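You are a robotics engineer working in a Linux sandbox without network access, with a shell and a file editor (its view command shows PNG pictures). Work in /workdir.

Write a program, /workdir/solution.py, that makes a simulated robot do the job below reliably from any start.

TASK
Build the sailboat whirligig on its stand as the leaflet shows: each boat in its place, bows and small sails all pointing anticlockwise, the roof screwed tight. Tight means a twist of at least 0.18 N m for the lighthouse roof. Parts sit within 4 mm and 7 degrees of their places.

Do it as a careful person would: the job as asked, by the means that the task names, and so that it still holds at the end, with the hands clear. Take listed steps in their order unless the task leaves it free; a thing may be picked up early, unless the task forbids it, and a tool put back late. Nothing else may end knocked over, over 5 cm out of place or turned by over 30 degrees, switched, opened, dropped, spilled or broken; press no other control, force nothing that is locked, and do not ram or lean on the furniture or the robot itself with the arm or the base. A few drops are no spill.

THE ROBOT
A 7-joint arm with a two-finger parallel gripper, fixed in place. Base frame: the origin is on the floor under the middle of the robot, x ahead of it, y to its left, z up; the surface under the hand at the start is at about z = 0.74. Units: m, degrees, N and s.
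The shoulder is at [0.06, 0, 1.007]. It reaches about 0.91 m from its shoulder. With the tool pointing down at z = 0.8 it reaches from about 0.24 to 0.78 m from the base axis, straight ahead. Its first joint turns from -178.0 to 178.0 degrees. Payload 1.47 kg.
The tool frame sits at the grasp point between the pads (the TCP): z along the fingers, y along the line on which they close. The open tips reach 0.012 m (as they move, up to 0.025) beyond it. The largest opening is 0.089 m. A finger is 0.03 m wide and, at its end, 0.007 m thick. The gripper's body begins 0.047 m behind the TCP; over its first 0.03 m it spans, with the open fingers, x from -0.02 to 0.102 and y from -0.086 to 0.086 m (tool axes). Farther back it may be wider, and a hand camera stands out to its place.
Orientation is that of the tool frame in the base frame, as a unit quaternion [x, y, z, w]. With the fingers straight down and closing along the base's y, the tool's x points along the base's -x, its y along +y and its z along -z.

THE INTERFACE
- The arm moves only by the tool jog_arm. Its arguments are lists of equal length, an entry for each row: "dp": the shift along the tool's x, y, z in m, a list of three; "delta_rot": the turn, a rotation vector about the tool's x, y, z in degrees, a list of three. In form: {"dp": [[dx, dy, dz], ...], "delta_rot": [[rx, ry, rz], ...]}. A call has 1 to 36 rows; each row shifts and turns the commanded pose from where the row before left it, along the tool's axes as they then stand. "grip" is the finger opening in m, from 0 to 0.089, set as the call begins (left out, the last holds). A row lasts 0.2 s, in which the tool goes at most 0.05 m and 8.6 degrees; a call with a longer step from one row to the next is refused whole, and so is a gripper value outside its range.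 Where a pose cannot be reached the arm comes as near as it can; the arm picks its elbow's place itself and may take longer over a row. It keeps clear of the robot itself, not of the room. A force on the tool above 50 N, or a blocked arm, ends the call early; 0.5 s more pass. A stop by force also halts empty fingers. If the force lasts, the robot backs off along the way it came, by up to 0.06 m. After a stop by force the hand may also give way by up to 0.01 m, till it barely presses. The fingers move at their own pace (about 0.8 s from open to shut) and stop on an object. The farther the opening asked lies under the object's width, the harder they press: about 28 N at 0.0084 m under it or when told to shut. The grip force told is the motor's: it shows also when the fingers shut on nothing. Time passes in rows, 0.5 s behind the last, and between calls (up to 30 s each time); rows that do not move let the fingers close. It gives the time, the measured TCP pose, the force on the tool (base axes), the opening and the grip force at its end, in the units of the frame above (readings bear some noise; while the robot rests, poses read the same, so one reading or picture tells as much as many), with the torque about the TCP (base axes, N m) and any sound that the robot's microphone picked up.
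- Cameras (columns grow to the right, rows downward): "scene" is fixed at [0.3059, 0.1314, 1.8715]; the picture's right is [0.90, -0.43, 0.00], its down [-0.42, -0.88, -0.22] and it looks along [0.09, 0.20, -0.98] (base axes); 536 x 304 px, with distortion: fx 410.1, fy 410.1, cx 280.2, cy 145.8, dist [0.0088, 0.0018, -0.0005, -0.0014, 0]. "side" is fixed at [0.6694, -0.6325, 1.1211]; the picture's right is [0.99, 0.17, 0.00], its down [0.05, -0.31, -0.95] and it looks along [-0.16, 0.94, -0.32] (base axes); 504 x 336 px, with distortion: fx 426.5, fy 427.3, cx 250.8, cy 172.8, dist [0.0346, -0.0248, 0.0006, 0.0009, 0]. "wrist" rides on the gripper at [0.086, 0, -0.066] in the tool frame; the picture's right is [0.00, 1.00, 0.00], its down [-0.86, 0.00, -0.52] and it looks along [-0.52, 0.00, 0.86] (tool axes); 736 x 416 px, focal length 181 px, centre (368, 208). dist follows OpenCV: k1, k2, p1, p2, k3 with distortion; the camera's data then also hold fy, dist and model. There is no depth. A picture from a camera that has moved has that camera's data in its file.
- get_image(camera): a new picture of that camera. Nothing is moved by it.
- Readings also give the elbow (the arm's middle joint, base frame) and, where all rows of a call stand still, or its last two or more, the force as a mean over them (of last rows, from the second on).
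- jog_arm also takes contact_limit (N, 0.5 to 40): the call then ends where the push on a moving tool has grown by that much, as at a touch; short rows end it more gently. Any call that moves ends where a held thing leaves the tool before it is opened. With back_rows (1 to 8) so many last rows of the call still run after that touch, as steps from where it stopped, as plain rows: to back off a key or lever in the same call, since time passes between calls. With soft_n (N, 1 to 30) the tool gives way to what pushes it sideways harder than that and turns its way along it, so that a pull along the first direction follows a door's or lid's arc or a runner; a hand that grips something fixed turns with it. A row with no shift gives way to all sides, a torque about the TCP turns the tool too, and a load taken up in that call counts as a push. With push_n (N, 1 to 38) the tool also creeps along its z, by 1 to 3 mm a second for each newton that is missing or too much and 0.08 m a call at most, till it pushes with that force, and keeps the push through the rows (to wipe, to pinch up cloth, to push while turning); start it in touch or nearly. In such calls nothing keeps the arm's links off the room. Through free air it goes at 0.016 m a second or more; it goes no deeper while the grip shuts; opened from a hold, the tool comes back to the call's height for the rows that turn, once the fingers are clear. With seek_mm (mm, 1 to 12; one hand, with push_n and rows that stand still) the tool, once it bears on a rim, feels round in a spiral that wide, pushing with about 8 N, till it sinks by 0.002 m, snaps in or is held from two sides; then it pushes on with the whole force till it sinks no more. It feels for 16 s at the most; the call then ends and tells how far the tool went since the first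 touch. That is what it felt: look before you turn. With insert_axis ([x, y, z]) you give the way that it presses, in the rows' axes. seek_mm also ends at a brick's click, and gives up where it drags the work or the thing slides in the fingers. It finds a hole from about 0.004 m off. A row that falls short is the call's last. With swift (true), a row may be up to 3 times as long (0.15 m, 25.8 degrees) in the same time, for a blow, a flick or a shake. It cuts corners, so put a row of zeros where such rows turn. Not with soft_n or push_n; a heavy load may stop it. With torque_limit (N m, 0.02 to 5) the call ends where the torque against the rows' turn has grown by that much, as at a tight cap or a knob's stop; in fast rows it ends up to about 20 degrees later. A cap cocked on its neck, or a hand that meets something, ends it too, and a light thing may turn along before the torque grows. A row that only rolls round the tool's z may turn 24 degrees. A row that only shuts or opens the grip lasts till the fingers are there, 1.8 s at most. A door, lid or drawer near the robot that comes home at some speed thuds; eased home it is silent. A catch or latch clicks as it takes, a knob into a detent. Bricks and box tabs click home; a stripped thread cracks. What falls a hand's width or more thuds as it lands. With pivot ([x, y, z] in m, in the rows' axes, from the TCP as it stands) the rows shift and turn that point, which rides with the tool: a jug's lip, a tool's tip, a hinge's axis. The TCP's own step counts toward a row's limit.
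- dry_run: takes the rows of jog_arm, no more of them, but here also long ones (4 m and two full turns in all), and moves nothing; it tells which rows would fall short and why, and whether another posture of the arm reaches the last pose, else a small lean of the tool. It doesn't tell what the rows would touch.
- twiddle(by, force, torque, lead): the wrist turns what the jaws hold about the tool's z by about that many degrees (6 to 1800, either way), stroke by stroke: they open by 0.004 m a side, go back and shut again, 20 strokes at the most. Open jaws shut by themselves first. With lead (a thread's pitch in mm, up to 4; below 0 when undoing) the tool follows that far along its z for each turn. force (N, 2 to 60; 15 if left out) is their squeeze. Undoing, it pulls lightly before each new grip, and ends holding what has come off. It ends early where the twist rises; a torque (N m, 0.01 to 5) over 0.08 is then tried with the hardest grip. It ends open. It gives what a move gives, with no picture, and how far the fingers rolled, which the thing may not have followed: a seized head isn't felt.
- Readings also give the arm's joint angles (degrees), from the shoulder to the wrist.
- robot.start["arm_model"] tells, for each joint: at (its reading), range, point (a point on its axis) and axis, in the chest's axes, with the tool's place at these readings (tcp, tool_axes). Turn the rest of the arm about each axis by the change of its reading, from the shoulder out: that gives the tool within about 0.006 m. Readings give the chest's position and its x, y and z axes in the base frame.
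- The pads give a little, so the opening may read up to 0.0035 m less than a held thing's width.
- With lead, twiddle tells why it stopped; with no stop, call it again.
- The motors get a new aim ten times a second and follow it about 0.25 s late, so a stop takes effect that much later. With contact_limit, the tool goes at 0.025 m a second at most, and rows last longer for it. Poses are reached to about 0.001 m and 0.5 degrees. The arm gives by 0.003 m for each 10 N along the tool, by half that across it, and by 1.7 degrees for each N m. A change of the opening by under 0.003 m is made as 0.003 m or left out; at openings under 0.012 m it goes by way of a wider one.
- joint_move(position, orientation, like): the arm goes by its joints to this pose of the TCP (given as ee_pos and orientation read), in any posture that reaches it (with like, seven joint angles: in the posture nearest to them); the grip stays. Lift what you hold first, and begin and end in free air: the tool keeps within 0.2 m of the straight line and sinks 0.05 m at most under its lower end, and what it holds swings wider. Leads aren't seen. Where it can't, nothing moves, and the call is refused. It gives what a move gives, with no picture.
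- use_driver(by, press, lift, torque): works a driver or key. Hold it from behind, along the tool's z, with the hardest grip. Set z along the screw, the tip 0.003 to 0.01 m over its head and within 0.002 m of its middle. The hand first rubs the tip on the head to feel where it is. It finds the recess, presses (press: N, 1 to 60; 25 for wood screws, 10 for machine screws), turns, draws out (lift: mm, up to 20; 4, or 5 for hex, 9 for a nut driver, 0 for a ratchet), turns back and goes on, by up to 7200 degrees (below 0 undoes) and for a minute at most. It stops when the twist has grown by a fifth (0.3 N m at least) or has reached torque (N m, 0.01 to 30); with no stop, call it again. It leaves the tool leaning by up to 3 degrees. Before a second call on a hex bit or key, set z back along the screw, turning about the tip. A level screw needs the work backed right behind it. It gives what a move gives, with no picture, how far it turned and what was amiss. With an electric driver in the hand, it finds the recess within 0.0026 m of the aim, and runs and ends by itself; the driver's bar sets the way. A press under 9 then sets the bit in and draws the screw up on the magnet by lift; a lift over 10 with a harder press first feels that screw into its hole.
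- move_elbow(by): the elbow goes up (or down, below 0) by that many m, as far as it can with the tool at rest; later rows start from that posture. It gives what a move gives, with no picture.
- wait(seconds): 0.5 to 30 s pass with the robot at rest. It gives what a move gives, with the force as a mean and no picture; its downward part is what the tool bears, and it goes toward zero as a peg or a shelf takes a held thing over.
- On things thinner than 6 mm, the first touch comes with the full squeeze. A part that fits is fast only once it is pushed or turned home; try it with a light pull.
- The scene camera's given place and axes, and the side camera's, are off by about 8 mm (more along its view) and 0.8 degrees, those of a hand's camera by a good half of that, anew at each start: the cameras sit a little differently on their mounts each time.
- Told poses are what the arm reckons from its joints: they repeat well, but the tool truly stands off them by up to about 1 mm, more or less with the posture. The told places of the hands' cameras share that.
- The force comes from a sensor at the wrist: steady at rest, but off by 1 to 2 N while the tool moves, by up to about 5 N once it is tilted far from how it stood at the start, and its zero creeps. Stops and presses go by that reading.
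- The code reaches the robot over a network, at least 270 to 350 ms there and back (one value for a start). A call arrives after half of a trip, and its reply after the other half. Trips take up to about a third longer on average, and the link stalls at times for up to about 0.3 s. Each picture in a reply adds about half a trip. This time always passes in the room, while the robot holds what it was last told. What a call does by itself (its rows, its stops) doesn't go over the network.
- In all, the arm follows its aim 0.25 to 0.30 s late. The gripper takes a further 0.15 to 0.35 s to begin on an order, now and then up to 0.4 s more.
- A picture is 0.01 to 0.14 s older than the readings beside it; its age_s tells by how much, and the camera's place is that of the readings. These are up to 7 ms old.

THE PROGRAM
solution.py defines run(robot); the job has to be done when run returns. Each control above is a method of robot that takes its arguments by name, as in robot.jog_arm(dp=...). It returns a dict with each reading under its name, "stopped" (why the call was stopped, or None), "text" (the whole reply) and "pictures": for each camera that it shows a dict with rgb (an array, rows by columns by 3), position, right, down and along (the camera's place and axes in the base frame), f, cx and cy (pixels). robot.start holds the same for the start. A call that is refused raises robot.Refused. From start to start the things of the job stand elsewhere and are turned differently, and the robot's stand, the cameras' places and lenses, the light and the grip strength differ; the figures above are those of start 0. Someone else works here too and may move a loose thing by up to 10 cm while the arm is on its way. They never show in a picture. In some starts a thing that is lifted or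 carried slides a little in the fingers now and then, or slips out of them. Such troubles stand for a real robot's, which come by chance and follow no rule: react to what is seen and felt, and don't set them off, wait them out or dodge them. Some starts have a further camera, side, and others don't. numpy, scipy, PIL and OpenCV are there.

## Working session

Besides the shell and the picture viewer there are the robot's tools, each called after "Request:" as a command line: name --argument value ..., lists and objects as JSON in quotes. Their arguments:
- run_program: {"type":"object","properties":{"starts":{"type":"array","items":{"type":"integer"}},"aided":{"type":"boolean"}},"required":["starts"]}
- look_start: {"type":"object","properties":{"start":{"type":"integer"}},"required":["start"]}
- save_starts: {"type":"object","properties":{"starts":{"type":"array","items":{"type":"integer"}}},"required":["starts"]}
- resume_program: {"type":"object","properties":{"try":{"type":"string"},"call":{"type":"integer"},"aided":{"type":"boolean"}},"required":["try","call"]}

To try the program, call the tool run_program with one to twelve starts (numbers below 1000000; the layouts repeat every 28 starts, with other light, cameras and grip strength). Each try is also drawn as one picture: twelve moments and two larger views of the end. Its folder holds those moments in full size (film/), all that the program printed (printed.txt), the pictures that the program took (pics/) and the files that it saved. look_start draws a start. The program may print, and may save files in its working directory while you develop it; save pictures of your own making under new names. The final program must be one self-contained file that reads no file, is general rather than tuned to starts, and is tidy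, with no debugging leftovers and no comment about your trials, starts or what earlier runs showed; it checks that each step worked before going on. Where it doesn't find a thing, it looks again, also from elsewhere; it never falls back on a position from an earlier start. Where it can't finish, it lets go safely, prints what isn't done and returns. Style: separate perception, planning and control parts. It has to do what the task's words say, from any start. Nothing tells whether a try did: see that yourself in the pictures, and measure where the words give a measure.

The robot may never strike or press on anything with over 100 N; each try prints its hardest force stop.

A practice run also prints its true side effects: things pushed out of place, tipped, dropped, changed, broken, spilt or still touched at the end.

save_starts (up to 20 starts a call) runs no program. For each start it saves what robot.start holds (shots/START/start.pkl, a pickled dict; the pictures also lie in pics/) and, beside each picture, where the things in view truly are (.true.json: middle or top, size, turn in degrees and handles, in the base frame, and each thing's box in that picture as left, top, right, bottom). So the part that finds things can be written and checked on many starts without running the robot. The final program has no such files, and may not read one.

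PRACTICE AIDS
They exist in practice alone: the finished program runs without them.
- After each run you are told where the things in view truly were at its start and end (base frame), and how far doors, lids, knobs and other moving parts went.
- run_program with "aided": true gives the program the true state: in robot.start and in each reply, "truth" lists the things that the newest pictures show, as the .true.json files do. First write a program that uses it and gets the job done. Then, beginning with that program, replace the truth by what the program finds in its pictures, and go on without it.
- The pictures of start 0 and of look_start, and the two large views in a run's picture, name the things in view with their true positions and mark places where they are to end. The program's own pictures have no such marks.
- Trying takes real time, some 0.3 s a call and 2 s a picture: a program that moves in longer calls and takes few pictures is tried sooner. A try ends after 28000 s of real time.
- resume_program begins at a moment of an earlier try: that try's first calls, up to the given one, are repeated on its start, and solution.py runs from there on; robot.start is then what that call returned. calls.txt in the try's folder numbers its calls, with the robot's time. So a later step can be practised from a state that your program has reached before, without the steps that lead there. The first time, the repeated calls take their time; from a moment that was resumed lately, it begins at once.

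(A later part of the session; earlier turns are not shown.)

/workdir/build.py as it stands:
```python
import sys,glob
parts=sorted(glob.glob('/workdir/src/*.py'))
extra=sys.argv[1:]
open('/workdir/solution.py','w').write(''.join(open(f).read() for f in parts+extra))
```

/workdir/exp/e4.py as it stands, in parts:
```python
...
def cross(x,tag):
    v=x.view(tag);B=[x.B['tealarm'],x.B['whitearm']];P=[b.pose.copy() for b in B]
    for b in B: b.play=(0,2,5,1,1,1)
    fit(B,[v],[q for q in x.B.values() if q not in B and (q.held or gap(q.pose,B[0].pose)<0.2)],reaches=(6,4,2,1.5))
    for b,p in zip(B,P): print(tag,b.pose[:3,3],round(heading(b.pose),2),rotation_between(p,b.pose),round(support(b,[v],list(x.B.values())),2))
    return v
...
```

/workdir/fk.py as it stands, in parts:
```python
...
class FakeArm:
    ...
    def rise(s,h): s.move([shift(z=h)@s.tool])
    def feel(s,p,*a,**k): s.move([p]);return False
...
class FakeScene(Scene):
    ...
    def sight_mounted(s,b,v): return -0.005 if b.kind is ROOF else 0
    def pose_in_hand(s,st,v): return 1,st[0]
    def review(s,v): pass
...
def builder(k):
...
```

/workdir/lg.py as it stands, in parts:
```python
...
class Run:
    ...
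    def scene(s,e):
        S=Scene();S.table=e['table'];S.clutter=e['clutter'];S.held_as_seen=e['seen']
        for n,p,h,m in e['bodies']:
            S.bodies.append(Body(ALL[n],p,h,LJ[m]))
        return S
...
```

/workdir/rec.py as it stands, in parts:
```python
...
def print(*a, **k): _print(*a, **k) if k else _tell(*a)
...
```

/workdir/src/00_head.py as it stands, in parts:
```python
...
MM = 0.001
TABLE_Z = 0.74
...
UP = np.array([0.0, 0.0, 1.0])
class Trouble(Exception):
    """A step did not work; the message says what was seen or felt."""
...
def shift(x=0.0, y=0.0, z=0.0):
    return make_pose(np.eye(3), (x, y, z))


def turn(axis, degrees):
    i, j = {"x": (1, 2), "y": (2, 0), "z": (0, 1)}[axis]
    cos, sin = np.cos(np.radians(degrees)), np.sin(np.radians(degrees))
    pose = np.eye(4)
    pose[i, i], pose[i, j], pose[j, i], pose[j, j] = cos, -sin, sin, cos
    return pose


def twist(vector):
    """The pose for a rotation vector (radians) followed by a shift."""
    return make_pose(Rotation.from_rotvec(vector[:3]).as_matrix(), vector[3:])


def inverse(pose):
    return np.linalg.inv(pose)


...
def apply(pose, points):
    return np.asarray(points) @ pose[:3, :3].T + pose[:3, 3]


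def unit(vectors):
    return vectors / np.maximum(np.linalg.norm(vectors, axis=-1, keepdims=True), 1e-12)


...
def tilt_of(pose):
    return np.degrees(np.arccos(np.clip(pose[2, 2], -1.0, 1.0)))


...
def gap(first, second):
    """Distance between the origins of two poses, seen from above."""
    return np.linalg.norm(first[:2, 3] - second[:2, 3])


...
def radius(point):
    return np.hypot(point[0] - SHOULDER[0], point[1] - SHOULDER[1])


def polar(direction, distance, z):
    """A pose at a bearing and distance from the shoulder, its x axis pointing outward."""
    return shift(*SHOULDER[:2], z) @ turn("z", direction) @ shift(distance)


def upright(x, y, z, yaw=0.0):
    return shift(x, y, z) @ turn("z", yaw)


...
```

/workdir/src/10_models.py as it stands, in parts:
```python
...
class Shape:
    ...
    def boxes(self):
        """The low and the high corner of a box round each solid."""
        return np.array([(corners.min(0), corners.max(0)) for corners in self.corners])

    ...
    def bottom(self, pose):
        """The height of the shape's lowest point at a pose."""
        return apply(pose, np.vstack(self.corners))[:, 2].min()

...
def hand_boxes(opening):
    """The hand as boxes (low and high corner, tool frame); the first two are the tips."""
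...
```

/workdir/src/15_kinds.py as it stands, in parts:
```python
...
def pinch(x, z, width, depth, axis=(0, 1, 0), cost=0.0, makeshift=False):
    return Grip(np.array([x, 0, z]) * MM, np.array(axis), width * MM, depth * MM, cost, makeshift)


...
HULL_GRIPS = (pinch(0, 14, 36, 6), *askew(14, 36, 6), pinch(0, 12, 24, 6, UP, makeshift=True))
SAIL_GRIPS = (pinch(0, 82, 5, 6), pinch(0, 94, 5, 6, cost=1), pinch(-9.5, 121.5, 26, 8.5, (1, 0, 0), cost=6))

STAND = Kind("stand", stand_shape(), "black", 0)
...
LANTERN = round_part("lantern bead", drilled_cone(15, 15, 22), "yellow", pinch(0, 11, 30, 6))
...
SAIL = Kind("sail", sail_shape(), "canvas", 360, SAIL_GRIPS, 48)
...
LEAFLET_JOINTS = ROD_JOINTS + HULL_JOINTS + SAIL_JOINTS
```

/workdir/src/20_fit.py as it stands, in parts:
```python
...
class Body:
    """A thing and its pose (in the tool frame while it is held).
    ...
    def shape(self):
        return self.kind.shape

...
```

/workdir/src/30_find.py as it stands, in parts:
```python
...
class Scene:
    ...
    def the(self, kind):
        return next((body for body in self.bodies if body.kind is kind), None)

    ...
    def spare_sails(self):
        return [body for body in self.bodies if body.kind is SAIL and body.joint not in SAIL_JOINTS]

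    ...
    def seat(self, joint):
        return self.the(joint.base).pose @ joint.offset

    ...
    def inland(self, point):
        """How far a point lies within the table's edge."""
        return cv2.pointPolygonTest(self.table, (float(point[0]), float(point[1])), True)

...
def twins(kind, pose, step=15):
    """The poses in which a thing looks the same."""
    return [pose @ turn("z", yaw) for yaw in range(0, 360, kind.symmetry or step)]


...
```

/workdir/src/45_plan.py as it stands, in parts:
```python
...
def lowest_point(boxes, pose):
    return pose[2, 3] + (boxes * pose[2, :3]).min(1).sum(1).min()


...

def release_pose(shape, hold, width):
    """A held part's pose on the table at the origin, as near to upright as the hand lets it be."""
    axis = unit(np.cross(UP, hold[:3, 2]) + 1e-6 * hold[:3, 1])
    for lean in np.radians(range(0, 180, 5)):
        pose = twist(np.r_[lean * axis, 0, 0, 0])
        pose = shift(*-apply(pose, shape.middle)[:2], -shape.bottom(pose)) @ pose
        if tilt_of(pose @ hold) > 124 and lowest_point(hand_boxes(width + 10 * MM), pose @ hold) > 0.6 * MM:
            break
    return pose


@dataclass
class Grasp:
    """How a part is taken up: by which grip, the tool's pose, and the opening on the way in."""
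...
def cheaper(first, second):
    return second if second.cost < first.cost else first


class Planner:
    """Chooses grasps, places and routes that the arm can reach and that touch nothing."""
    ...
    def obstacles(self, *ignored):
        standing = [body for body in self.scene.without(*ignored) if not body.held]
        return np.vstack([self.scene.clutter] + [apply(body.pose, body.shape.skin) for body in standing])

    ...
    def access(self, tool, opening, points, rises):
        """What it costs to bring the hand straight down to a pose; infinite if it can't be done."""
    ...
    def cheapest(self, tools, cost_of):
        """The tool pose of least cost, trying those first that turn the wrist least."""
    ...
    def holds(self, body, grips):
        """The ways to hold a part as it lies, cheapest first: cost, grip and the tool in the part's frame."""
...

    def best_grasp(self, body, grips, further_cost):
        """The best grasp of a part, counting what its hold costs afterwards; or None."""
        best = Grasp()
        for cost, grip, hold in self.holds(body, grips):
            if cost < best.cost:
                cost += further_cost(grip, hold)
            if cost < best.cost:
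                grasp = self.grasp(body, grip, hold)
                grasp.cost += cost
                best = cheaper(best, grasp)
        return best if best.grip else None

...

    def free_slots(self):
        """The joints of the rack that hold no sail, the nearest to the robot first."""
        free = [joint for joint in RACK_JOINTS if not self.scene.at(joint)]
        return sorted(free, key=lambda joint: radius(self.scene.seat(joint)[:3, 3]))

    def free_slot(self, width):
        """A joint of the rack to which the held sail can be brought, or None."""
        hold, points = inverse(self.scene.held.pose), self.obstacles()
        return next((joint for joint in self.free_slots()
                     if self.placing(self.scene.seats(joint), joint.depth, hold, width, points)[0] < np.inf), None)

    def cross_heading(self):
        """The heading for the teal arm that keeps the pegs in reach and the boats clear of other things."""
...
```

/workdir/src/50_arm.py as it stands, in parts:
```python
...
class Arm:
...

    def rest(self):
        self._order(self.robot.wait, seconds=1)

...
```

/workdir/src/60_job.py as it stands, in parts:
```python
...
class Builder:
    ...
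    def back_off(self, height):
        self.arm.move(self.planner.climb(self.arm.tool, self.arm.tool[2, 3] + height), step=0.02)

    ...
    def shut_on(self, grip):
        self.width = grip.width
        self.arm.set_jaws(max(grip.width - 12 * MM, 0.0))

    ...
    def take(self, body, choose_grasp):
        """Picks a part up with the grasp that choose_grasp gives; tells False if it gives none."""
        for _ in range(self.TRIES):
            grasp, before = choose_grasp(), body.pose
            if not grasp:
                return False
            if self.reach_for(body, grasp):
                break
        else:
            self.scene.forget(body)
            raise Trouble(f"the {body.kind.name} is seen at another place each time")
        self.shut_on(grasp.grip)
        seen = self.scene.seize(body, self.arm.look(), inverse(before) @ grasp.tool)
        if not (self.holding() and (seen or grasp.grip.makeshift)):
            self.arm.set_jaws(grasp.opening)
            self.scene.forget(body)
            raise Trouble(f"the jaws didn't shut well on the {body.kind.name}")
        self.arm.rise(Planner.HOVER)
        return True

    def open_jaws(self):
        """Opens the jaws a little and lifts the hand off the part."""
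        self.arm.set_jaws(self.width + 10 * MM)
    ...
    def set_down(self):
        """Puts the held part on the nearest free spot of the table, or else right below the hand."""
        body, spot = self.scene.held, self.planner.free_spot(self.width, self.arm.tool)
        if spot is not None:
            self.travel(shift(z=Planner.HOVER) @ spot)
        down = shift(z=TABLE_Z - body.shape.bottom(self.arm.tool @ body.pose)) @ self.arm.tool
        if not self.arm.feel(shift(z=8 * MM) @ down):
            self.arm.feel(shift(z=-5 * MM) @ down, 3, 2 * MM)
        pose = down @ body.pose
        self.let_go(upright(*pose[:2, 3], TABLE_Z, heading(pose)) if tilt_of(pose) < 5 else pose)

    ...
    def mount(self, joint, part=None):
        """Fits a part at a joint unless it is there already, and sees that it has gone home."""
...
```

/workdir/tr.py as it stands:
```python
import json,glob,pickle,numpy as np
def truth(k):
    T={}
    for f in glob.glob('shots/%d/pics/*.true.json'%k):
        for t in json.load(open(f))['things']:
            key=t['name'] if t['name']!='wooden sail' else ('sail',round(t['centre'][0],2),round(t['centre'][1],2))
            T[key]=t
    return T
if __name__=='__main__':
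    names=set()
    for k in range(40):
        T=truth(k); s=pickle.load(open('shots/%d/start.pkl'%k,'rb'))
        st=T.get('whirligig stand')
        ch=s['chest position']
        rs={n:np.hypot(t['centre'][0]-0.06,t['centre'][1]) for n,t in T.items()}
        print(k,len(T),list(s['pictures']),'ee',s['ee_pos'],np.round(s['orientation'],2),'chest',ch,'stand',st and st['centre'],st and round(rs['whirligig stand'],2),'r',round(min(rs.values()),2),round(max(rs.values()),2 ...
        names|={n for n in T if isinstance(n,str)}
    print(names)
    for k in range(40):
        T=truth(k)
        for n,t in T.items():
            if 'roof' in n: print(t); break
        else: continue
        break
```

```bash
cd /workdir && python3 - <<'EOF'
p='src/45_plan.py'; s=open(p).read()
a=s.index("def release_pose("); b=s.index("@dataclass\nclass Grasp")
s=s[:a]+'''def release_pose(kind, hold, width):
    """How a held part is let go over the origin: as near to upright as the hand allows, or a sail flat."""
    axis = unit(np.cross(UP, hold[:3, 2]) + 1e-6 * hold[:3, 1])
    for lean in np.radians((0, 90) if kind is SAIL else range(0, 180, 5)):
        pose = twist(np.r_[lean * axis, 0, 0, 0])
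        pose = shift(*-apply(pose, kind.shape.middle)[:2], -kind.shape.bottom(pose)) @ pose
        fall = max(0.7 * MM - lowest_point(hand_boxes(width + 10 * MM), pose @ hold), 0)
        if tilt_of(pose @ hold) > 124 and fall < 0.02:
            break
    return shift(z=fall) @ pose


'''+s[b:]
a=s.index("    def best_grasp("); b=s.index("    def free_slots")
s=s[:a]+'''    def best_grasp(self, body, grips, further_cost=lambda grip, hold: 0.0, slant=180):
        """The best grasp of a part that leans by slant at most, counting what it costs afterwards; or None."""
        best = Grasp()
        for cost, grip, hold in self.holds(body, grips):
            if cost < best.cost:
                cost += further_cost(grip, hold) if 179 - tilt_of(hold) < slant else np.inf
            if cost < best.cost:
                grasp = self.grasp(body, grip, hold)
                grasp.cost += cost
                best = cheaper(best, grasp)
        return best if best.grip else None

    def placing(self, poses, depth, hold, width, points):
        """The best of the tool poses that bring a held part down to one of the poses."""
        rises = max(depth - 0.04, 0), max(depth + 0.025, self.HOVER)
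        return self.cheapest([pose @ hold for pose in poses],
                             lambda tool: self.access(tool, width + 10 * MM, points, rises))

    def way_out(self, body):
        """The shift away from the stand after which a part can be lifted straight up; mostly nil."""
        points, outward = self.obstacles(body), unit((body.middle - self.scene.the(STAND).middle) * (1, 1, 0))
        for step in np.arange(0, 0.2, 0.02)[:, None] * outward:
            poses = [shift(*step + rise * UP) @ body.pose for rise in (0.025, 0.045, self.HOVER)]
            if min(body.shape.distance(pose, points) for pose in poses) > MM:
                return step
        return np.zeros(3)

    def fitting(self, body, joint):
        """The best grasp for lifting a part straight up and fitting it at a joint, or None."""
        if self.way_out(body).any():
            return None
        points, seats = self.obstacles(body), self.scene.seats(joint)
        return self.best_grasp(body, [grip for grip in body.kind.grips if not grip.makeshift],
                               lambda grip, hold: self.placing(seats, joint.depth, hold, grip.width, points)[0],
                               body.kind.slant)

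    def parking(self, body):
        """The best grasp for bringing a part to where it is easier to take up, or None.

        A sail goes to the rack, or else is laid down head toward the robot; other parts end nearer to upright.
        """
        def further_cost(grip, hold):
            tilt = tilt_of(release_pose(body.kind, hold, grip.width))
            better = hold[2, 0] < 0 if body.kind is SAIL else tilt < tilt_of(body.pose) - 50
            return tilt / 5 if better or tilt < 30 else np.inf

        racking = (self.fitting(body, joint) for joint in self.free_slots() if body.kind is SAIL)
        return next(filter(None, racking), None) or self.best_grasp(body, body.kind.grips, further_cost)

    def squaring(self, body):
        """The best grasp for squaring a part on its seat, or None."""
        return self.best_grasp(body, [grip for grip in body.kind.grips if grip.axis[2] == 0])

    def free_spot(self, width, near):
        """The tool's pose for putting the held part on bare table, in easy reach and clear of the whirligig."""
        body, points, stand = self.scene.held, self.obstacles(), self.scene.the(STAND)
        hold = inverse(body.pose)
        rest = release_pose(body.kind, hold, width)
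        spots = [polar(direction, distance, TABLE_Z)
                 for direction, distance in product(range(-70, 110, 5), np.arange(0.36, 0.65, 0.04))]
        for spot in sorted(spots, key=lambda spot: gap(spot, near)):
            poses = [pose for pose in (spot @ turn("z", yaw) @ rest for yaw in range(0, 360, 15))
                     if gap(spot, stand.pose) > 0.21 + body.shape.extent / 2
                     and min(map(self.scene.inland, apply(pose, body.shape.boxes.reshape(-1, 3)))) > 0.04
                     and body.shape.distance(pose, points) > 0.03]
            tool = self.placing(poses, 0.035, hold, width, points)[1] if len(poses) >= 4 else None
            if tool is not None and (body.kind is not SAIL
                                     or self.best_grasp(Body(SAIL, tool @ body.pose), SAIL_GRIPS[:3], slant=SAIL.slant)):
                return tool
        return None

'''+s[b:]
s=s.replace('''        return next((joint for joint in self.free_slots()
                     if self.placing(''','''        return next((joint for joint in self.free_slots() if 179 - tilt_of(hold) < SAIL.slant
                     and self.placing(''')
open(p,'w').write(s)

p='src/15_kinds.py'; s=open(p).read()
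s=s.replace('''SAIL_GRIPS = (pinch(0, 82, 5, 6), pinch(0, 94, 5, 6, cost=1), pinch(-9.5, 121.5, 26, 8.5, (1, 0, 0), cost=6))''','''SAIL_GRIPS = (pinch(0, 82, 5, 6), pinch(0, 94, 5, 6, cost=1), pinch(-9.5, 121.5, 26, 8.5, (1, 0, 0), cost=6),
              pinch(0, -3, 23.4, 6, (1, 0, 0), cost=8, makeshift=True))''')
open(p,'w').write(s)

p='src/60_job.py'; s=open(p).read()
s=s.replace('''        self.shut_on(grasp.grip)
        seen = self.scene.seize''','''        way_out = self.planner.way_out(body)
        self.shut_on(grasp.grip)
        seen = self.scene.seize''')
s=s.replace('''            raise Trouble(f"the jaws didn't shut well on the {body.kind.name}")
        self.arm.rise(Planner.HOVER)
''','''            raise Trouble(f"the jaws didn't shut well on the {body.kind.name}")
        if way_out.any():
            self.arm.rise(5 * MM)
            self.arm.feel(shift(*way_out) @ self.arm.tool)
        self.back_off(Planner.HOVER)
''')
s=s.replace('''        down = shift(z=TABLE_Z - body.shape.bottom(self.arm.tool @ body.pose)) @ self.arm.tool
        if not self.arm.feel(shift(z=8 * MM) @ down):
            self.arm.feel(shift(z=-5 * MM) @ down, 3, 2 * MM)
        pose = down @ body.pose
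''','''        bottom = body.shape.bottom(self.arm.tool @ body.pose)
        tips = lowest_point(hand_boxes(self.width + 10 * MM), self.arm.tool)
        down = shift(z=TABLE_Z - bottom) @ self.arm.tool
        self.arm.lower(down[2, 3] + max(bottom - tips, -5 * MM))
        pose = down @ body.pose
''')
open(p,'w').write(s)
p='src/50_arm.py'; s=open(p).read()
s=s.replace('''    def rest(self):''','''    def lower(self, height):
        """Goes straight down to a height, the last of the way very gently, unless it touches first."""
        goal = shift(z=height - self.tool[2, 3]) @ self.tool
        if not self.feel(shift(z=0.013) @ goal):
            self.feel(goal, 3, 2 * MM)

    def rest(self):''')
open(p,'w').write(s)
EOF
cat > fk2.py <<'EOF'
# rehearsal of the recovery of dropped parts (planning only)
from fk import *
def built(b,upto):
    S=b.scene;st=S.the(STAND);st.pose=upright(*st.pose[:3,3],b.planner.cross_heading())
    for j in LEAFLET_JOINTS[:upto]:
        body=S.spare_sails()[0] if j.kind is SAIL else S.the(j.kind)
        body.joint=None;body.pose=S.seat(j);body.joint=j;body.checked=True
    b.roof_tight=True
def fall(kind,pose):
    rests=[np.eye(4),turn('x',180),turn('x',90),turn('x',-90)] if kind.symmetry else [np.eye(4),turn('x',180),turn('y',90),turn('y',-90)]
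    if kind is SAIL: rests=[turn('x',90),turn('x',-90),np.eye(4)]
    if not kind.symmetry: pose=min(twins(kind,pose,1),key=lambda t:abs(t[2,1])+1e-3*(t[0,0]<0))
    c=apply(pose,kind.shape.middle)
    p=max((turn('z',y)@r for r in rests for y in range(0,360,3)),key=lambda p:np.trace(p[:3,:3].T@pose[:3,:3]))
    return shift(*(c-apply(p,kind.shape.middle))[:2],TABLE_Z-kind.shape.bottom(p))@p
def go(a):
    k,seed,what=a;t0=time.time();b=builder(k);rng=np.random.default_rng(seed+1000*k);S=b.scene
    n=12+rng.integers(4) if what=='sail' else int(rng.choice([1,2,3,4,6,8,9,10,11]));built(b,n);j=LEAFLET_JOINTS[n]
    body=S.spare_sails()[0] if j.kind is SAIL else S.the(j.kind);src=body.middle;dst=S.seat(j)[:3,3];body.joint=None;pts=b.planner.obstacles(body)
    for _ in range(300):
        u=rng.choice([0,0,rng.random(),1]);c=src*(1-u)+dst*u+rng.normal(0,0.05,3)
        r=turn('x',rng.choice([90,-90])) if what=='sail' else turn('x',rng.choice([90,-90,180])) if what=='tumble' else np.eye(4)
        p=turn('z',rng.uniform(0,360))@r;body.pose=fall(body.kind,shift(*c)@p@shift(*-body.shape.middle))
        if body.shape.distance(body.pose,pts)>0.001 and S.inland(c)>0.05: break
    P0=body.pose;info='%s u%.1f r%.2f stand %.2f t%.0f'%(body.kind.name,u,radius(body.middle),gap(shift(*body.middle),S.the(STAND).pose),tilt_of(P0))
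    sd=b.set_down;last=[]
    def set_down(): last[:]=[S.held];sd();b.notes.append('down t%.0f'%tilt_of(last[0].pose))
    b.set_down=set_down
    def study(kind,point):
        nb=Body(kind,fall(kind,last[0].pose))
        if kind in(LANTERN,) and tilt_of(nb.pose)>170: nb.pose=fall(kind,nb.pose@turn('x',180))
        S.bodies.append(nb);return nb
    b.study=study;ok='OK'
    try: b.mount(j,body)
    except Trouble as e: ok='FAIL '+str(e)
    except Exception as e: import traceback;ok='EXC '+traceback.format_exc()[-400:]
    return '%d/%d %s %s %s T%.0f'%(k,seed,ok,info,b.notes,time.time()-t0)
if __name__=='__main__':
    what=sys.argv[1];A=[(k,s,what) for s in range(int(sys.argv[2])) for k in range(28)]
    with Pool(2) as p:
        for o in p.imap(go,A): print(o,flush=True)
EOF
export OMP_NUM_THREADS=1 OPENBLAS_NUM_THREADS=1; time python3 fk2.py sail 2 | cut -c1-190
```

```text
0/0 EXC look(), inverse(before) @ grasp.tool)
  File "/workdir/fk.py", line 51, in seize
    return sz(body,view,hold)
  File "/workdir/src/30_find.py", line 402, in seize
    merit, self.held_as_seen = self.pose_in_hand([body.pose], view, IN_HAND)
                               ~~~~~~~~~~~~~~~~~^^^^^^^^^^^^^^^^^^^^^^^^^^^^
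TypeError: FakeScene.pose_in_hand() takes 3 positional arguments but 4 were given
 sail u0.9 r0.51 stand 0.15 t90 ['reloc sail', 'sail t55'] T1
1/0 FAIL there is no clear way for the hand sail u0.6 r0.70 stand 0.35 t90 ['reloc sail'] T3
2/0 EXC look(), inverse(before) @ grasp.tool)
  File "/workdir/fk.py", line 51, in seize
    return sz(body,view,hold)
  File "/workdir/src/30_find.py", line 402, in seize
    merit, self.held_as_seen = self.pose_in_hand([body.pose], view, IN_HAND)
                               ~~~~~~~~~~~~~~~~~^^^^^^^^^^^^^^^^^^^^^^^^^^^^
TypeError: FakeScene.pose_in_hand() takes 3 positional arguments but 4 were given
 sail u0.7 r0.62 stand 0.18 t90 ['reloc sail'] T1
3/0 EXC look(), inverse(before) @ grasp.tool)
  File "/workdir/fk.py", line 51, in seize
    return sz(body,view,hold)
  File "/workdir/src/30_find.py", line 402, in seize
    merit, self.held_as_seen = self.pose_in_hand([body.pose], view, IN_HAND)
                               ~~~~~~~~~~~~~~~~~^^^^^^^^^^^^^^^^^^^^^^^^^^^^
TypeError: FakeScene.pose_in_hand() takes 3 positional arguments but 4 were given
 sail u0.0 r0.48 stand 0.42 t90 ['reloc sail', 'sail t35'] T1
4/0 FAIL the sail can't be taken up where it lies sail u0.0 r0.53 stand 0.36 t90 ['reloc sail'] T1
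5/0 FAIL the sail can't be taken up where it lies sail u1.0 r0.45 stand 0.11 t90 ['reloc sail'] T3
6/0 FAIL the sail can't be taken up where it lies sail u1.0 r0.41 stand 0.11 t90 ['reloc sail'] T1
7/0 EXC look(), inverse(before) @ grasp.tool)
  File "/workdir/fk.py", line 51, in seize
    return sz(body,view,hold)
  File "/workdir/src/30_find.py", line 402, in seize
    merit, self.held_as_seen = self.pose_in_hand([body.pose], view, IN_HAND)
                               ~~~~~~~~~~~~~~~~~^^^^^^^^^^^^^^^^^^^^^^^^^^^^
TypeError: FakeScene.pose_in_hand() takes 3 positional arguments but 4 were given
 sail u1.0 r0.34 stand 0.18 t90 ['reloc sail'] T1
8/0 EXC look(), inverse(before) @ grasp.tool)
  File "/workdir/fk.py", line 51, in seize
    return sz(body,view,hold)
  File "/workdir/src/30_find.py", line 402, in seize
    merit, self.held_as_seen = self.pose_in_hand([body.pose], view, IN_HAND)
                               ~~~~~~~~~~~~~~~~~^^^^^^^^^^^^^^^^^^^^^^^^^^^^
TypeError: FakeScene.pose_in_hand() takes 3 positional arguments but 4 were given
 sail u0.2 r0.58 stand 0.24 t90 ['reloc sail'] T1
9/0 EXC look(), inverse(before) @ grasp.tool)
  File "/workdir/fk.py", line 51, in seize
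    return sz(body,view,hold)
  File "/workdir/src/30_find.py", line 402, in seize
    merit, self.held_as_seen = self.pose_in_hand([body.pose], view, IN_HAND)
                               ~~~~~~~~~~~~~~~~~^^^^^^^^^^^^^^^^^^^^^^^^^^^^
TypeError: FakeScene.pose_in_hand() takes 3 positional arguments but 4 were given
 sail u1.0 r0.30 stand 0.12 t90 ['reloc sail', 'sail t42'] T1
10/0 FAIL the sail can't be taken up where it lies sail u0.0 r0.77 stand 0.40 t90 ['reloc sail'] T0
11/0 EXC look(), inverse(before) @ grasp.tool)
  File "/workdir/fk.py", line 51, in seize
    return sz(body,view,hold)
  File "/workdir/src/30_find.py", line 402, in seize
    merit, self.held_as_seen = self.pose_in_hand([body.pose], view, IN_HAND)
                               ~~~~~~~~~~~~~~~~~^^^^^^^^^^^^^^^^^^^^^^^^^^^^
TypeError: FakeScene.pose_in_hand() takes 3 positional arguments but 4 were given
 sail u0.9 r0.56 stand 0.21 t90 ['reloc sail', 'sail t35'] T1
12/0 FAIL the sail can't be taken up where it lies sail u0.8 r0.67 stand 0.17 t90 ['reloc sail'] T0
13/0 FAIL the sail can't be taken up where it lies sail u1.0 r0.72 stand 0.16 t90 ['reloc sail'] T1
14/0 FAIL the sail can't be taken up where it lies sail u0.6 r0.46 stand 0.17 t90 ['reloc sail'] T0
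15/0 EXC look(), inverse(before) @ grasp.tool)
  File "/workdir/fk.py", line 51, in seize
    return sz(body,view,hold)
  File "/workdir/src/30_find.py", line 402, in seize
    merit, self.held_as_seen = self.pose_in_hand([body.pose], view, IN_HAND)
                               ~~~~~~~~~~~~~~~~~^^^^^^^^^^^^^^^^^^^^^^^^^^^^
TypeError: FakeScene.pose_in_hand() takes 3 positional arguments but 4 were given
 sail u1.0 r0.63 stand 0.15 t90 ['reloc sail'] T1
16/0 EXC look(), inverse(before) @ grasp.tool)
  File "/workdir/fk.py", line 51, in seize
    return sz(body,view,hold)
  File "/workdir/src/30_find.py", line 402, in seize
    merit, self.held_as_seen = self.pose_in_hand([body.pose], view, IN_HAND)
                               ~~~~~~~~~~~~~~~~~^^^^^^^^^^^^^^^^^^^^^^^^^^^^
TypeError: FakeScene.pose_in_hand() takes 3 positional arguments but 4 were given
 sail u0.6 r0.36 stand 0.21 t90 ['reloc sail'] T0
17/0 FAIL the sail can't be taken up where it lies sail u0.0 r0.85 stand 0.48 t90 ['reloc sail'] T0
18/0 FAIL the sail can't be taken up where it lies sail u1.0 r0.75 stand 0.15 t90 ['reloc sail'] T1
19/0 FAIL the sail can't be taken up where it lies sail u1.0 r0.30 stand 0.11 t90 ['reloc sail'] T0
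20/0 FAIL the sail can't be taken up where it lies sail u0.9 r0.68 stand 0.11 t90 ['reloc sail'] T0
21/0 EXC look(), inverse(before) @ grasp.tool)
  File "/workdir/fk.py", line 51, in seize
    return sz(body,view,hold)
  File "/workdir/src/30_find.py", line 402, in seize
    merit, self.held_as_seen = self.pose_in_hand([body.pose], view, IN_HAND)
                               ~~~~~~~~~~~~~~~~~^^^^^^^^^^^^^^^^^^^^^^^^^^^^
TypeError: FakeScene.pose_in_hand() takes 3 positional arguments but 4 were given
 sail u1.0 r0.45 stand 0.16 t90 ['reloc sail', 'sail t42'] T1
22/0 FAIL the sail can't be taken up where it lies sail u1.0 r0.64 stand 0.15 t90 ['reloc sail'] T2
23/0 EXC look(), inverse(before) @ grasp.tool)
  File "/workdir/fk.py", line 51, in seize
    return sz(body,view,hold)
  File "/workdir/src/30_find.py", line 402, in seize
    merit, self.held_as_seen = self.pose_in_hand([body.pose], view, IN_HAND)
                               ~~~~~~~~~~~~~~~~~^^^^^^^^^^^^^^^^^^^^^^^^^^^^
TypeError: FakeScene.pose_in_hand() takes 3 positional arguments but 4 were given
 sail u1.0 r0.65 stand 0.14 t90 ['reloc sail', 'sail t42'] T1
24/0 EXC look(), inverse(before) @ grasp.tool)
  File "/workdir/fk.py", line 51, in seize
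    return sz(body,view,hold)
  File "/workdir/src/30_find.py", line 402, in seize
    merit, self.held_as_seen = self.pose_in_hand([body.pose], view, IN_HAND)
                               ~~~~~~~~~~~~~~~~~^^^^^^^^^^^^^^^^^^^^^^^^^^^^
TypeError: FakeScene.pose_in_hand() takes 3 positional arguments but 4 were given
 sail u0.0 r0.60 stand 0.47 t90 ['reloc sail', 'sail t55'] T1
25/0 FAIL the sail can't be taken up where it lies sail u0.6 r0.51 stand 0.14 t90 ['reloc sail'] T1
26/0 EXC look(), inverse(before) @ grasp.tool)
  File "/workdir/fk.py", line 51, in seize
    return sz(body,view,hold)
  File "/workdir/src/30_find.py", line 402, in seize
    merit, self.held_as_seen = self.pose_in_hand([body.pose], view, IN_HAND)
                               ~~~~~~~~~~~~~~~~~^^^^^^^^^^^^^^^^^^^^^^^^^^^^
TypeError: FakeScene.pose_in_hand() takes 3 positional arguments but 4 were given
 sail u0.3 r0.62 stand 0.25 t90 ['reloc sail', 'sail t42'] T1
27/0 EXC look(), inverse(before) @ grasp.tool)
  File "/workdir/fk.py", line 51, in seize
    return sz(body,view,hold)
  File "/workdir/src/30_find.py", line 402, in seize
    merit, self.held_as_seen = self.pose_in_hand([body.pose], view, IN_HAND)
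                               ~~~~~~~~~~~~~~~~~^^^^^^^^^^^^^^^^^^^^^^^^^^^^
TypeError: FakeScene.pose_in_hand() takes 3 positional arguments but 4 were given
 sail u1.0 r0.67 stand 0.20 t90 ['reloc sail', 'sail t35'] T1
0/1 EXC look(), inverse(before) @ grasp.tool)
  File "/workdir/fk.py", line 51, in seize
    return sz(body,view,hold)
  File "/workdir/src/30_find.py", line 402, in seize
    merit, self.held_as_seen = self.pose_in_hand([body.pose], view, IN_HAND)
                               ~~~~~~~~~~~~~~~~~^^^^^^^^^^^^^^^^^^^^^^^^^^^^
TypeError: FakeScene.pose_in_hand() takes 3 positional arguments but 4 were given
 sail u0.0 r0.69 stand 0.31 t90 ['reloc sail', 'sail t35'] T2
1/1 EXC look(), inverse(before) @ grasp.tool)
  File "/workdir/fk.py", line 51, in seize
    return sz(body,view,hold)
  File "/workdir/src/30_find.py", line 402, in seize
    merit, self.held_as_seen = self.pose_in_hand([body.pose], view, IN_HAND)
                               ~~~~~~~~~~~~~~~~~^^^^^^^^^^^^^^^^^^^^^^^^^^^^
TypeError: FakeScene.pose_in_hand() takes 3 positional arguments but 4 were given
 sail u1.0 r0.60 stand 0.12 t90 ['reloc sail'] T1
2/1 EXC look(), inverse(before) @ grasp.tool)
  File "/workdir/fk.py", line 51, in seize
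    return sz(body,view,hold)
  File "/workdir/src/30_find.py", line 402, in seize
    merit, self.held_as_seen = self.pose_in_hand([body.pose], view, IN_HAND)
                               ~~~~~~~~~~~~~~~~~^^^^^^^^^^^^^^^^^^^^^^^^^^^^
TypeError: FakeScene.pose_in_hand() takes 3 positional arguments but 4 were given
 sail u0.0 r0.71 stand 0.30 t90 ['reloc sail', 'sail t55'] T1
3/1 EXC look(), inverse(before) @ grasp.tool)
  File "/workdir/fk.py", line 51, in seize
    return sz(body,view,hold)
  File "/workdir/src/30_find.py", line 402, in seize
    merit, self.held_as_seen = self.pose_in_hand([body.pose], view, IN_HAND)
                               ~~~~~~~~~~~~~~~~~^^^^^^^^^^^^^^^^^^^^^^^^^^^^
TypeError: FakeScene.pose_in_hand() takes 3 positional arguments but 4 were given
 sail u1.0 r0.63 stand 0.23 t90 ['reloc sail', 'sail t42'] T1
4/1 EXC look(), inverse(before) @ grasp.tool)
  File "/workdir/fk.py", line 51, in seize
    return sz(body,view,hold)
  File "/workdir/src/30_find.py", line 402, in seize
    merit, self.held_as_seen = self.pose_in_hand([body.pose], view, IN_HAND)
                               ~~~~~~~~~~~~~~~~~^^^^^^^^^^^^^^^^^^^^^^^^^^^^
TypeError: FakeScene.pose_in_hand() takes 3 positional arguments but 4 were given
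 sail u0.1 r0.65 stand 0.44 t90 ['reloc sail', 'sail t55'] T1
5/1 EXC look(), inverse(before) @ grasp.tool)
  File "/workdir/fk.py", line 51, in seize
    return sz(body,view,hold)
  File "/workdir/src/30_find.py", line 402, in seize
    merit, self.held_as_seen = self.pose_in_hand([body.pose], view, IN_HAND)
                               ~~~~~~~~~~~~~~~~~^^^^^^^^^^^^^^^^^^^^^^^^^^^^
TypeError: FakeScene.pose_in_hand() takes 3 positional arguments but 4 were given
 sail u1.0 r0.65 stand 0.15 t90 ['reloc sail'] T1
6/1 EXC look(), inverse(before) @ grasp.tool)
  File "/workdir/fk.py", line 51, in seize
    return sz(body,view,hold)
  File "/workdir/src/30_find.py", line 402, in seize
    merit, self.held_as_seen = self.pose_in_hand([body.pose], view, IN_HAND)
                               ~~~~~~~~~~~~~~~~~^^^^^^^^^^^^^^^^^^^^^^^^^^^^
TypeError: FakeScene.pose_in_hand() takes 3 positional arguments but 4 were given
 sail u1.0 r0.34 stand 0.23 t90 ['reloc sail', 'sail t35'] T1
7/1 EXC look(), inverse(before) @ grasp.tool)
  File "/workdir/fk.py", line 51, in seize
    return sz(body,view,hold)
  File "/workdir/src/30_find.py", line 402, in seize
    merit, self.held_as_seen = self.pose_in_hand([body.pose], view, IN_HAND)
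                               ~~~~~~~~~~~~~~~~~^^^^^^^^^^^^^^^^^^^^^^^^^^^^
TypeError: FakeScene.pose_in_hand() takes 3 positional arguments but 4 were given
 sail u1.0 r0.52 stand 0.14 t90 ['reloc sail', 'sail t35'] T0
8/1 EXC look(), inverse(before) @ grasp.tool)
  File "/workdir/fk.py", line 51, in seize
    return sz(body,view,hold)
  File "/workdir/src/30_find.py", line 402, in seize
    merit, self.held_as_seen = self.pose_in_hand([body.pose], view, IN_HAND)
                               ~~~~~~~~~~~~~~~~~^^^^^^^^^^^^^^^^^^^^^^^^^^^^
TypeError: FakeScene.pose_in_hand() takes 3 positional arguments but 4 were given
 sail u0.5 r0.43 stand 0.25 t90 ['reloc sail', 'sail t42'] T1
9/1 FAIL the sail can't be taken up where it lies sail u1.0 r0.53 stand 0.17 t90 ['reloc sail'] T0
10/1 EXC look(), inverse(before) @ grasp.tool)
  File "/workdir/fk.py", line 51, in seize
    return sz(body,view,hold)
  File "/workdir/src/30_find.py", line 402, in seize
    merit, self.held_as_seen = self.pose_in_hand([body.pose], view, IN_HAND)
                               ~~~~~~~~~~~~~~~~~^^^^^^^^^^^^^^^^^^^^^^^^^^^^
TypeError: FakeScene.pose_in_hand() takes 3 positional arguments but 4 were given
 sail u0.0 r0.65 stand 0.37 t90 ['reloc sail', 'sail t35'] T0
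11/1 EXC look(), inverse(before) @ grasp.tool)
  File "/workdir/fk.py", line 51, in seize
    return sz(body,view,hold)
  File "/workdir/src/30_find.py", line 402, in seize
    merit, self.held_as_seen = self.pose_in_hand([body.pose], view, IN_HAND)
                               ~~~~~~~~~~~~~~~~~^^^^^^^^^^^^^^^^^^^^^^^^^^^^
TypeError: FakeScene.pose_in_hand() takes 3 positional arguments but 4 were given
 sail u1.0 r0.53 stand 0.15 t90 ['reloc sail'] T0
12/1 EXC look(), inverse(before) @ grasp.tool)
  File "/workdir/fk.py", line 51, in seize
    return sz(body,view,hold)
  File "/workdir/src/30_find.py", line 402, in seize
    merit, self.held_as_seen = self.pose_in_hand([body.pose], view, IN_HAND)
                               ~~~~~~~~~~~~~~~~~^^^^^^^^^^^^^^^^^^^^^^^^^^^^
TypeError: FakeScene.pose_in_hand() takes 3 positional arguments but 4 were given
 sail u1.0 r0.43 stand 0.14 t90 ['reloc sail', 'sail t42'] T0
13/1 EXC look(), inverse(before) @ grasp.tool)
  File "/workdir/fk.py", line 51, in seize
    return sz(body,view,hold)
  File "/workdir/src/30_find.py", line 402, in seize
    merit, self.held_as_seen = self.pose_in_hand([body.pose], view, IN_HAND)
                               ~~~~~~~~~~~~~~~~~^^^^^^^^^^^^^^^^^^^^^^^^^^^^
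TypeError: FakeScene.pose_in_hand() takes 3 positional arguments but 4 were given
 sail u1.0 r0.45 stand 0.15 t90 ['reloc sail'] T0
14/1 EXC look(), inverse(before) @ grasp.tool)
  File "/workdir/fk.py", line 51, in seize
    return sz(body,view,hold)
  File "/workdir/src/30_find.py", line 402, in seize
    merit, self.held_as_seen = self.pose_in_hand([body.pose], view, IN_HAND)
                               ~~~~~~~~~~~~~~~~~^^^^^^^^^^^^^^^^^^^^^^^^^^^^
TypeError: FakeScene.pose_in_hand() takes 3 positional arguments but 4 were given
 sail u1.0 r0.32 stand 0.15 t90 ['reloc sail'] T1
15/1 EXC look(), inverse(before) @ grasp.tool)
  File "/workdir/fk.py", line 51, in seize
    return sz(body,view,hold)
  File "/workdir/src/30_find.py", line 402, in seize
    merit, self.held_as_seen = self.pose_in_hand([body.pose], view, IN_HAND)
                               ~~~~~~~~~~~~~~~~~^^^^^^^^^^^^^^^^^^^^^^^^^^^^
TypeError: FakeScene.pose_in_hand() takes 3 positional arguments but 4 were given
 sail u1.0 r0.46 stand 0.16 t90 ['reloc sail'] T1
16/1 EXC look(), inverse(before) @ grasp.tool)
  File "/workdir/fk.py", line 51, in seize
    return sz(body,view,hold)
  File "/workdir/src/30_find.py", line 402, in seize
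    merit, self.held_as_seen = self.pose_in_hand([body.pose], view, IN_HAND)
                               ~~~~~~~~~~~~~~~~~^^^^^^^^^^^^^^^^^^^^^^^^^^^^
TypeError: FakeScene.pose_in_hand() takes 3 positional arguments but 4 were given
 sail u0.2 r0.37 stand 0.27 t90 ['reloc sail'] T0
17/1 EXC look(), inverse(before) @ grasp.tool)
  File "/workdir/fk.py", line 51, in seize
    return sz(body,view,hold)
  File "/workdir/src/30_find.py", line 402, in seize
    merit, self.held_as_seen = self.pose_in_hand([body.pose], view, IN_HAND)
                               ~~~~~~~~~~~~~~~~~^^^^^^^^^^^^^^^^^^^^^^^^^^^^
TypeError: FakeScene.pose_in_hand() takes 3 positional arguments but 4 were given
 sail u0.9 r0.59 stand 0.14 t90 ['reloc sail'] T1
18/1 EXC look(), inverse(before) @ grasp.tool)
  File "/workdir/fk.py", line 51, in seize
    return sz(body,view,hold)
  File "/workdir/src/30_find.py", line 402, in seize
    merit, self.held_as_seen = self.pose_in_hand([body.pose], view, IN_HAND)
                               ~~~~~~~~~~~~~~~~~^^^^^^^^^^^^^^^^^^^^^^^^^^^^
TypeError: FakeScene.pose_in_hand() takes 3 positional arguments but 4 were given
 sail u1.0 r0.75 stand 0.19 t90 ['reloc sail', 'sail t42'] T0
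19/1 EXC look(), inverse(before) @ grasp.tool)
  File "/workdir/fk.py", line 51, in seize
    return sz(body,view,hold)
  File "/workdir/src/30_find.py", line 402, in seize
    merit, self.held_as_seen = self.pose_in_hand([body.pose], view, IN_HAND)
                               ~~~~~~~~~~~~~~~~~^^^^^^^^^^^^^^^^^^^^^^^^^^^^
TypeError: FakeScene.pose_in_hand() takes 3 positional arguments but 4 were given
 sail u1.0 r0.39 stand 0.20 t90 ['reloc sail', 'sail t42'] T0
20/1 EXC look(), inverse(before) @ grasp.tool)
  File "/workdir/fk.py", line 51, in seize
    return sz(body,view,hold)
  File "/workdir/src/30_find.py", line 402, in seize
    merit, self.held_as_seen = self.pose_in_hand([body.pose], view, IN_HAND)
                               ~~~~~~~~~~~~~~~~~^^^^^^^^^^^^^^^^^^^^^^^^^^^^
TypeError: FakeScene.pose_in_hand() takes 3 positional arguments but 4 were given
 sail u1.0 r0.45 stand 0.18 t90 ['reloc sail', 'sail t42'] T0
21/1 FAIL the sail can't be taken up where it lies sail u1.0 r0.64 stand 0.10 t90 ['reloc sail'] T0
22/1 FAIL the sail can't be taken up where it lies sail u1.0 r0.61 stand 0.11 t90 ['reloc sail'] T2
23/1 EXC look(), inverse(before) @ grasp.tool)
  File "/workdir/fk.py", line 51, in seize
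    return sz(body,view,hold)
  File "/workdir/src/30_find.py", line 402, in seize
    merit, self.held_as_seen = self.pose_in_hand([body.pose], view, IN_HAND)
                               ~~~~~~~~~~~~~~~~~^^^^^^^^^^^^^^^^^^^^^^^^^^^^
TypeError: FakeScene.pose_in_hand() takes 3 positional arguments but 4 were given
 sail u1.0 r0.67 stand 0.13 t90 ['reloc sail'] T1
24/1 FAIL the sail can't be taken up where it lies sail u1.0 r0.30 stand 0.12 t90 ['reloc sail'] T1
25/1 EXC look(), inverse(before) @ grasp.tool)
  File "/workdir/fk.py", line 51, in seize
    return sz(body,view,hold)
  File "/workdir/src/30_find.py", line 402, in seize
    merit, self.held_as_seen = self.pose_in_hand([body.pose], view, IN_HAND)
                               ~~~~~~~~~~~~~~~~~^^^^^^^^^^^^^^^^^^^^^^^^^^^^
TypeError: FakeScene.pose_in_hand() takes 3 positional arguments but 4 were given
 sail u1.0 r0.35 stand 0.15 t90 ['reloc sail'] T1
26/1 FAIL the sail can't be taken up where it lies sail u1.0 r0.73 stand 0.12 t90 ['reloc sail'] T1
27/1 EXC look(), inverse(before) @ grasp.tool)
  File "/workdir/fk.py", line 51, in seize
    return sz(body,view,hold)
  File "/workdir/src/30_find.py", line 402, in seize
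    merit, self.held_as_seen = self.pose_in_hand([body.pose], view, IN_HAND)
                               ~~~~~~~~~~~~~~~~~^^^^^^^^^^^^^^^^^^^^^^^^^^^^
TypeError: FakeScene.pose_in_hand() takes 3 positional arguments but 4 were given
 sail u1.0 r0.42 stand 0.16 t90 ['reloc sail', 'sail t35'] T0
real	0m23.319s
user	0m44.285s
sys	0m0.882s
```

```bash
cd /workdir && sed -i 's/def pose_in_hand(s,st,v):/def pose_in_hand(s,st,v,p):/' fk.py && sed -i "s/ok='EXC '+traceback.format_exc()\[-400:\]/ok='EXC '+repr(e)/" fk2.py && export OMP_NUM_THREADS=1 OPENBLAS_NUM_THREADS=1 && python3 fk.py 1 13 | cut -c1-300; python3 build.py rec.py
```

```text
1 ['reloc green hull', 'EXC        ~~~^^^^^^\n  File "/workdir/src/60_job.py", line 193, in relocate\n    self.put_away()\n    ~~~~~~~~~~~~~^^\n  File "/workdir/src/60_job.py", line 186, in put_away\n    self.set_down()\n    ~~~~~~~~~~~~~^^\n  File "/workdir/src/60_job.py", line 176, in set_down\n  
13 ['reloc brass disc', 'EXC        ~~~^^^^^^\n  File "/workdir/src/60_job.py", line 193, in relocate\n    self.put_away()\n    ~~~~~~~~~~~~~^^\n  File "/workdir/src/60_job.py", line 186, in put_away\n    self.set_down()\n    ~~~~~~~~~~~~~^^\n  File "/workdir/src/60_job.py", line 176, in set_down\n 
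```

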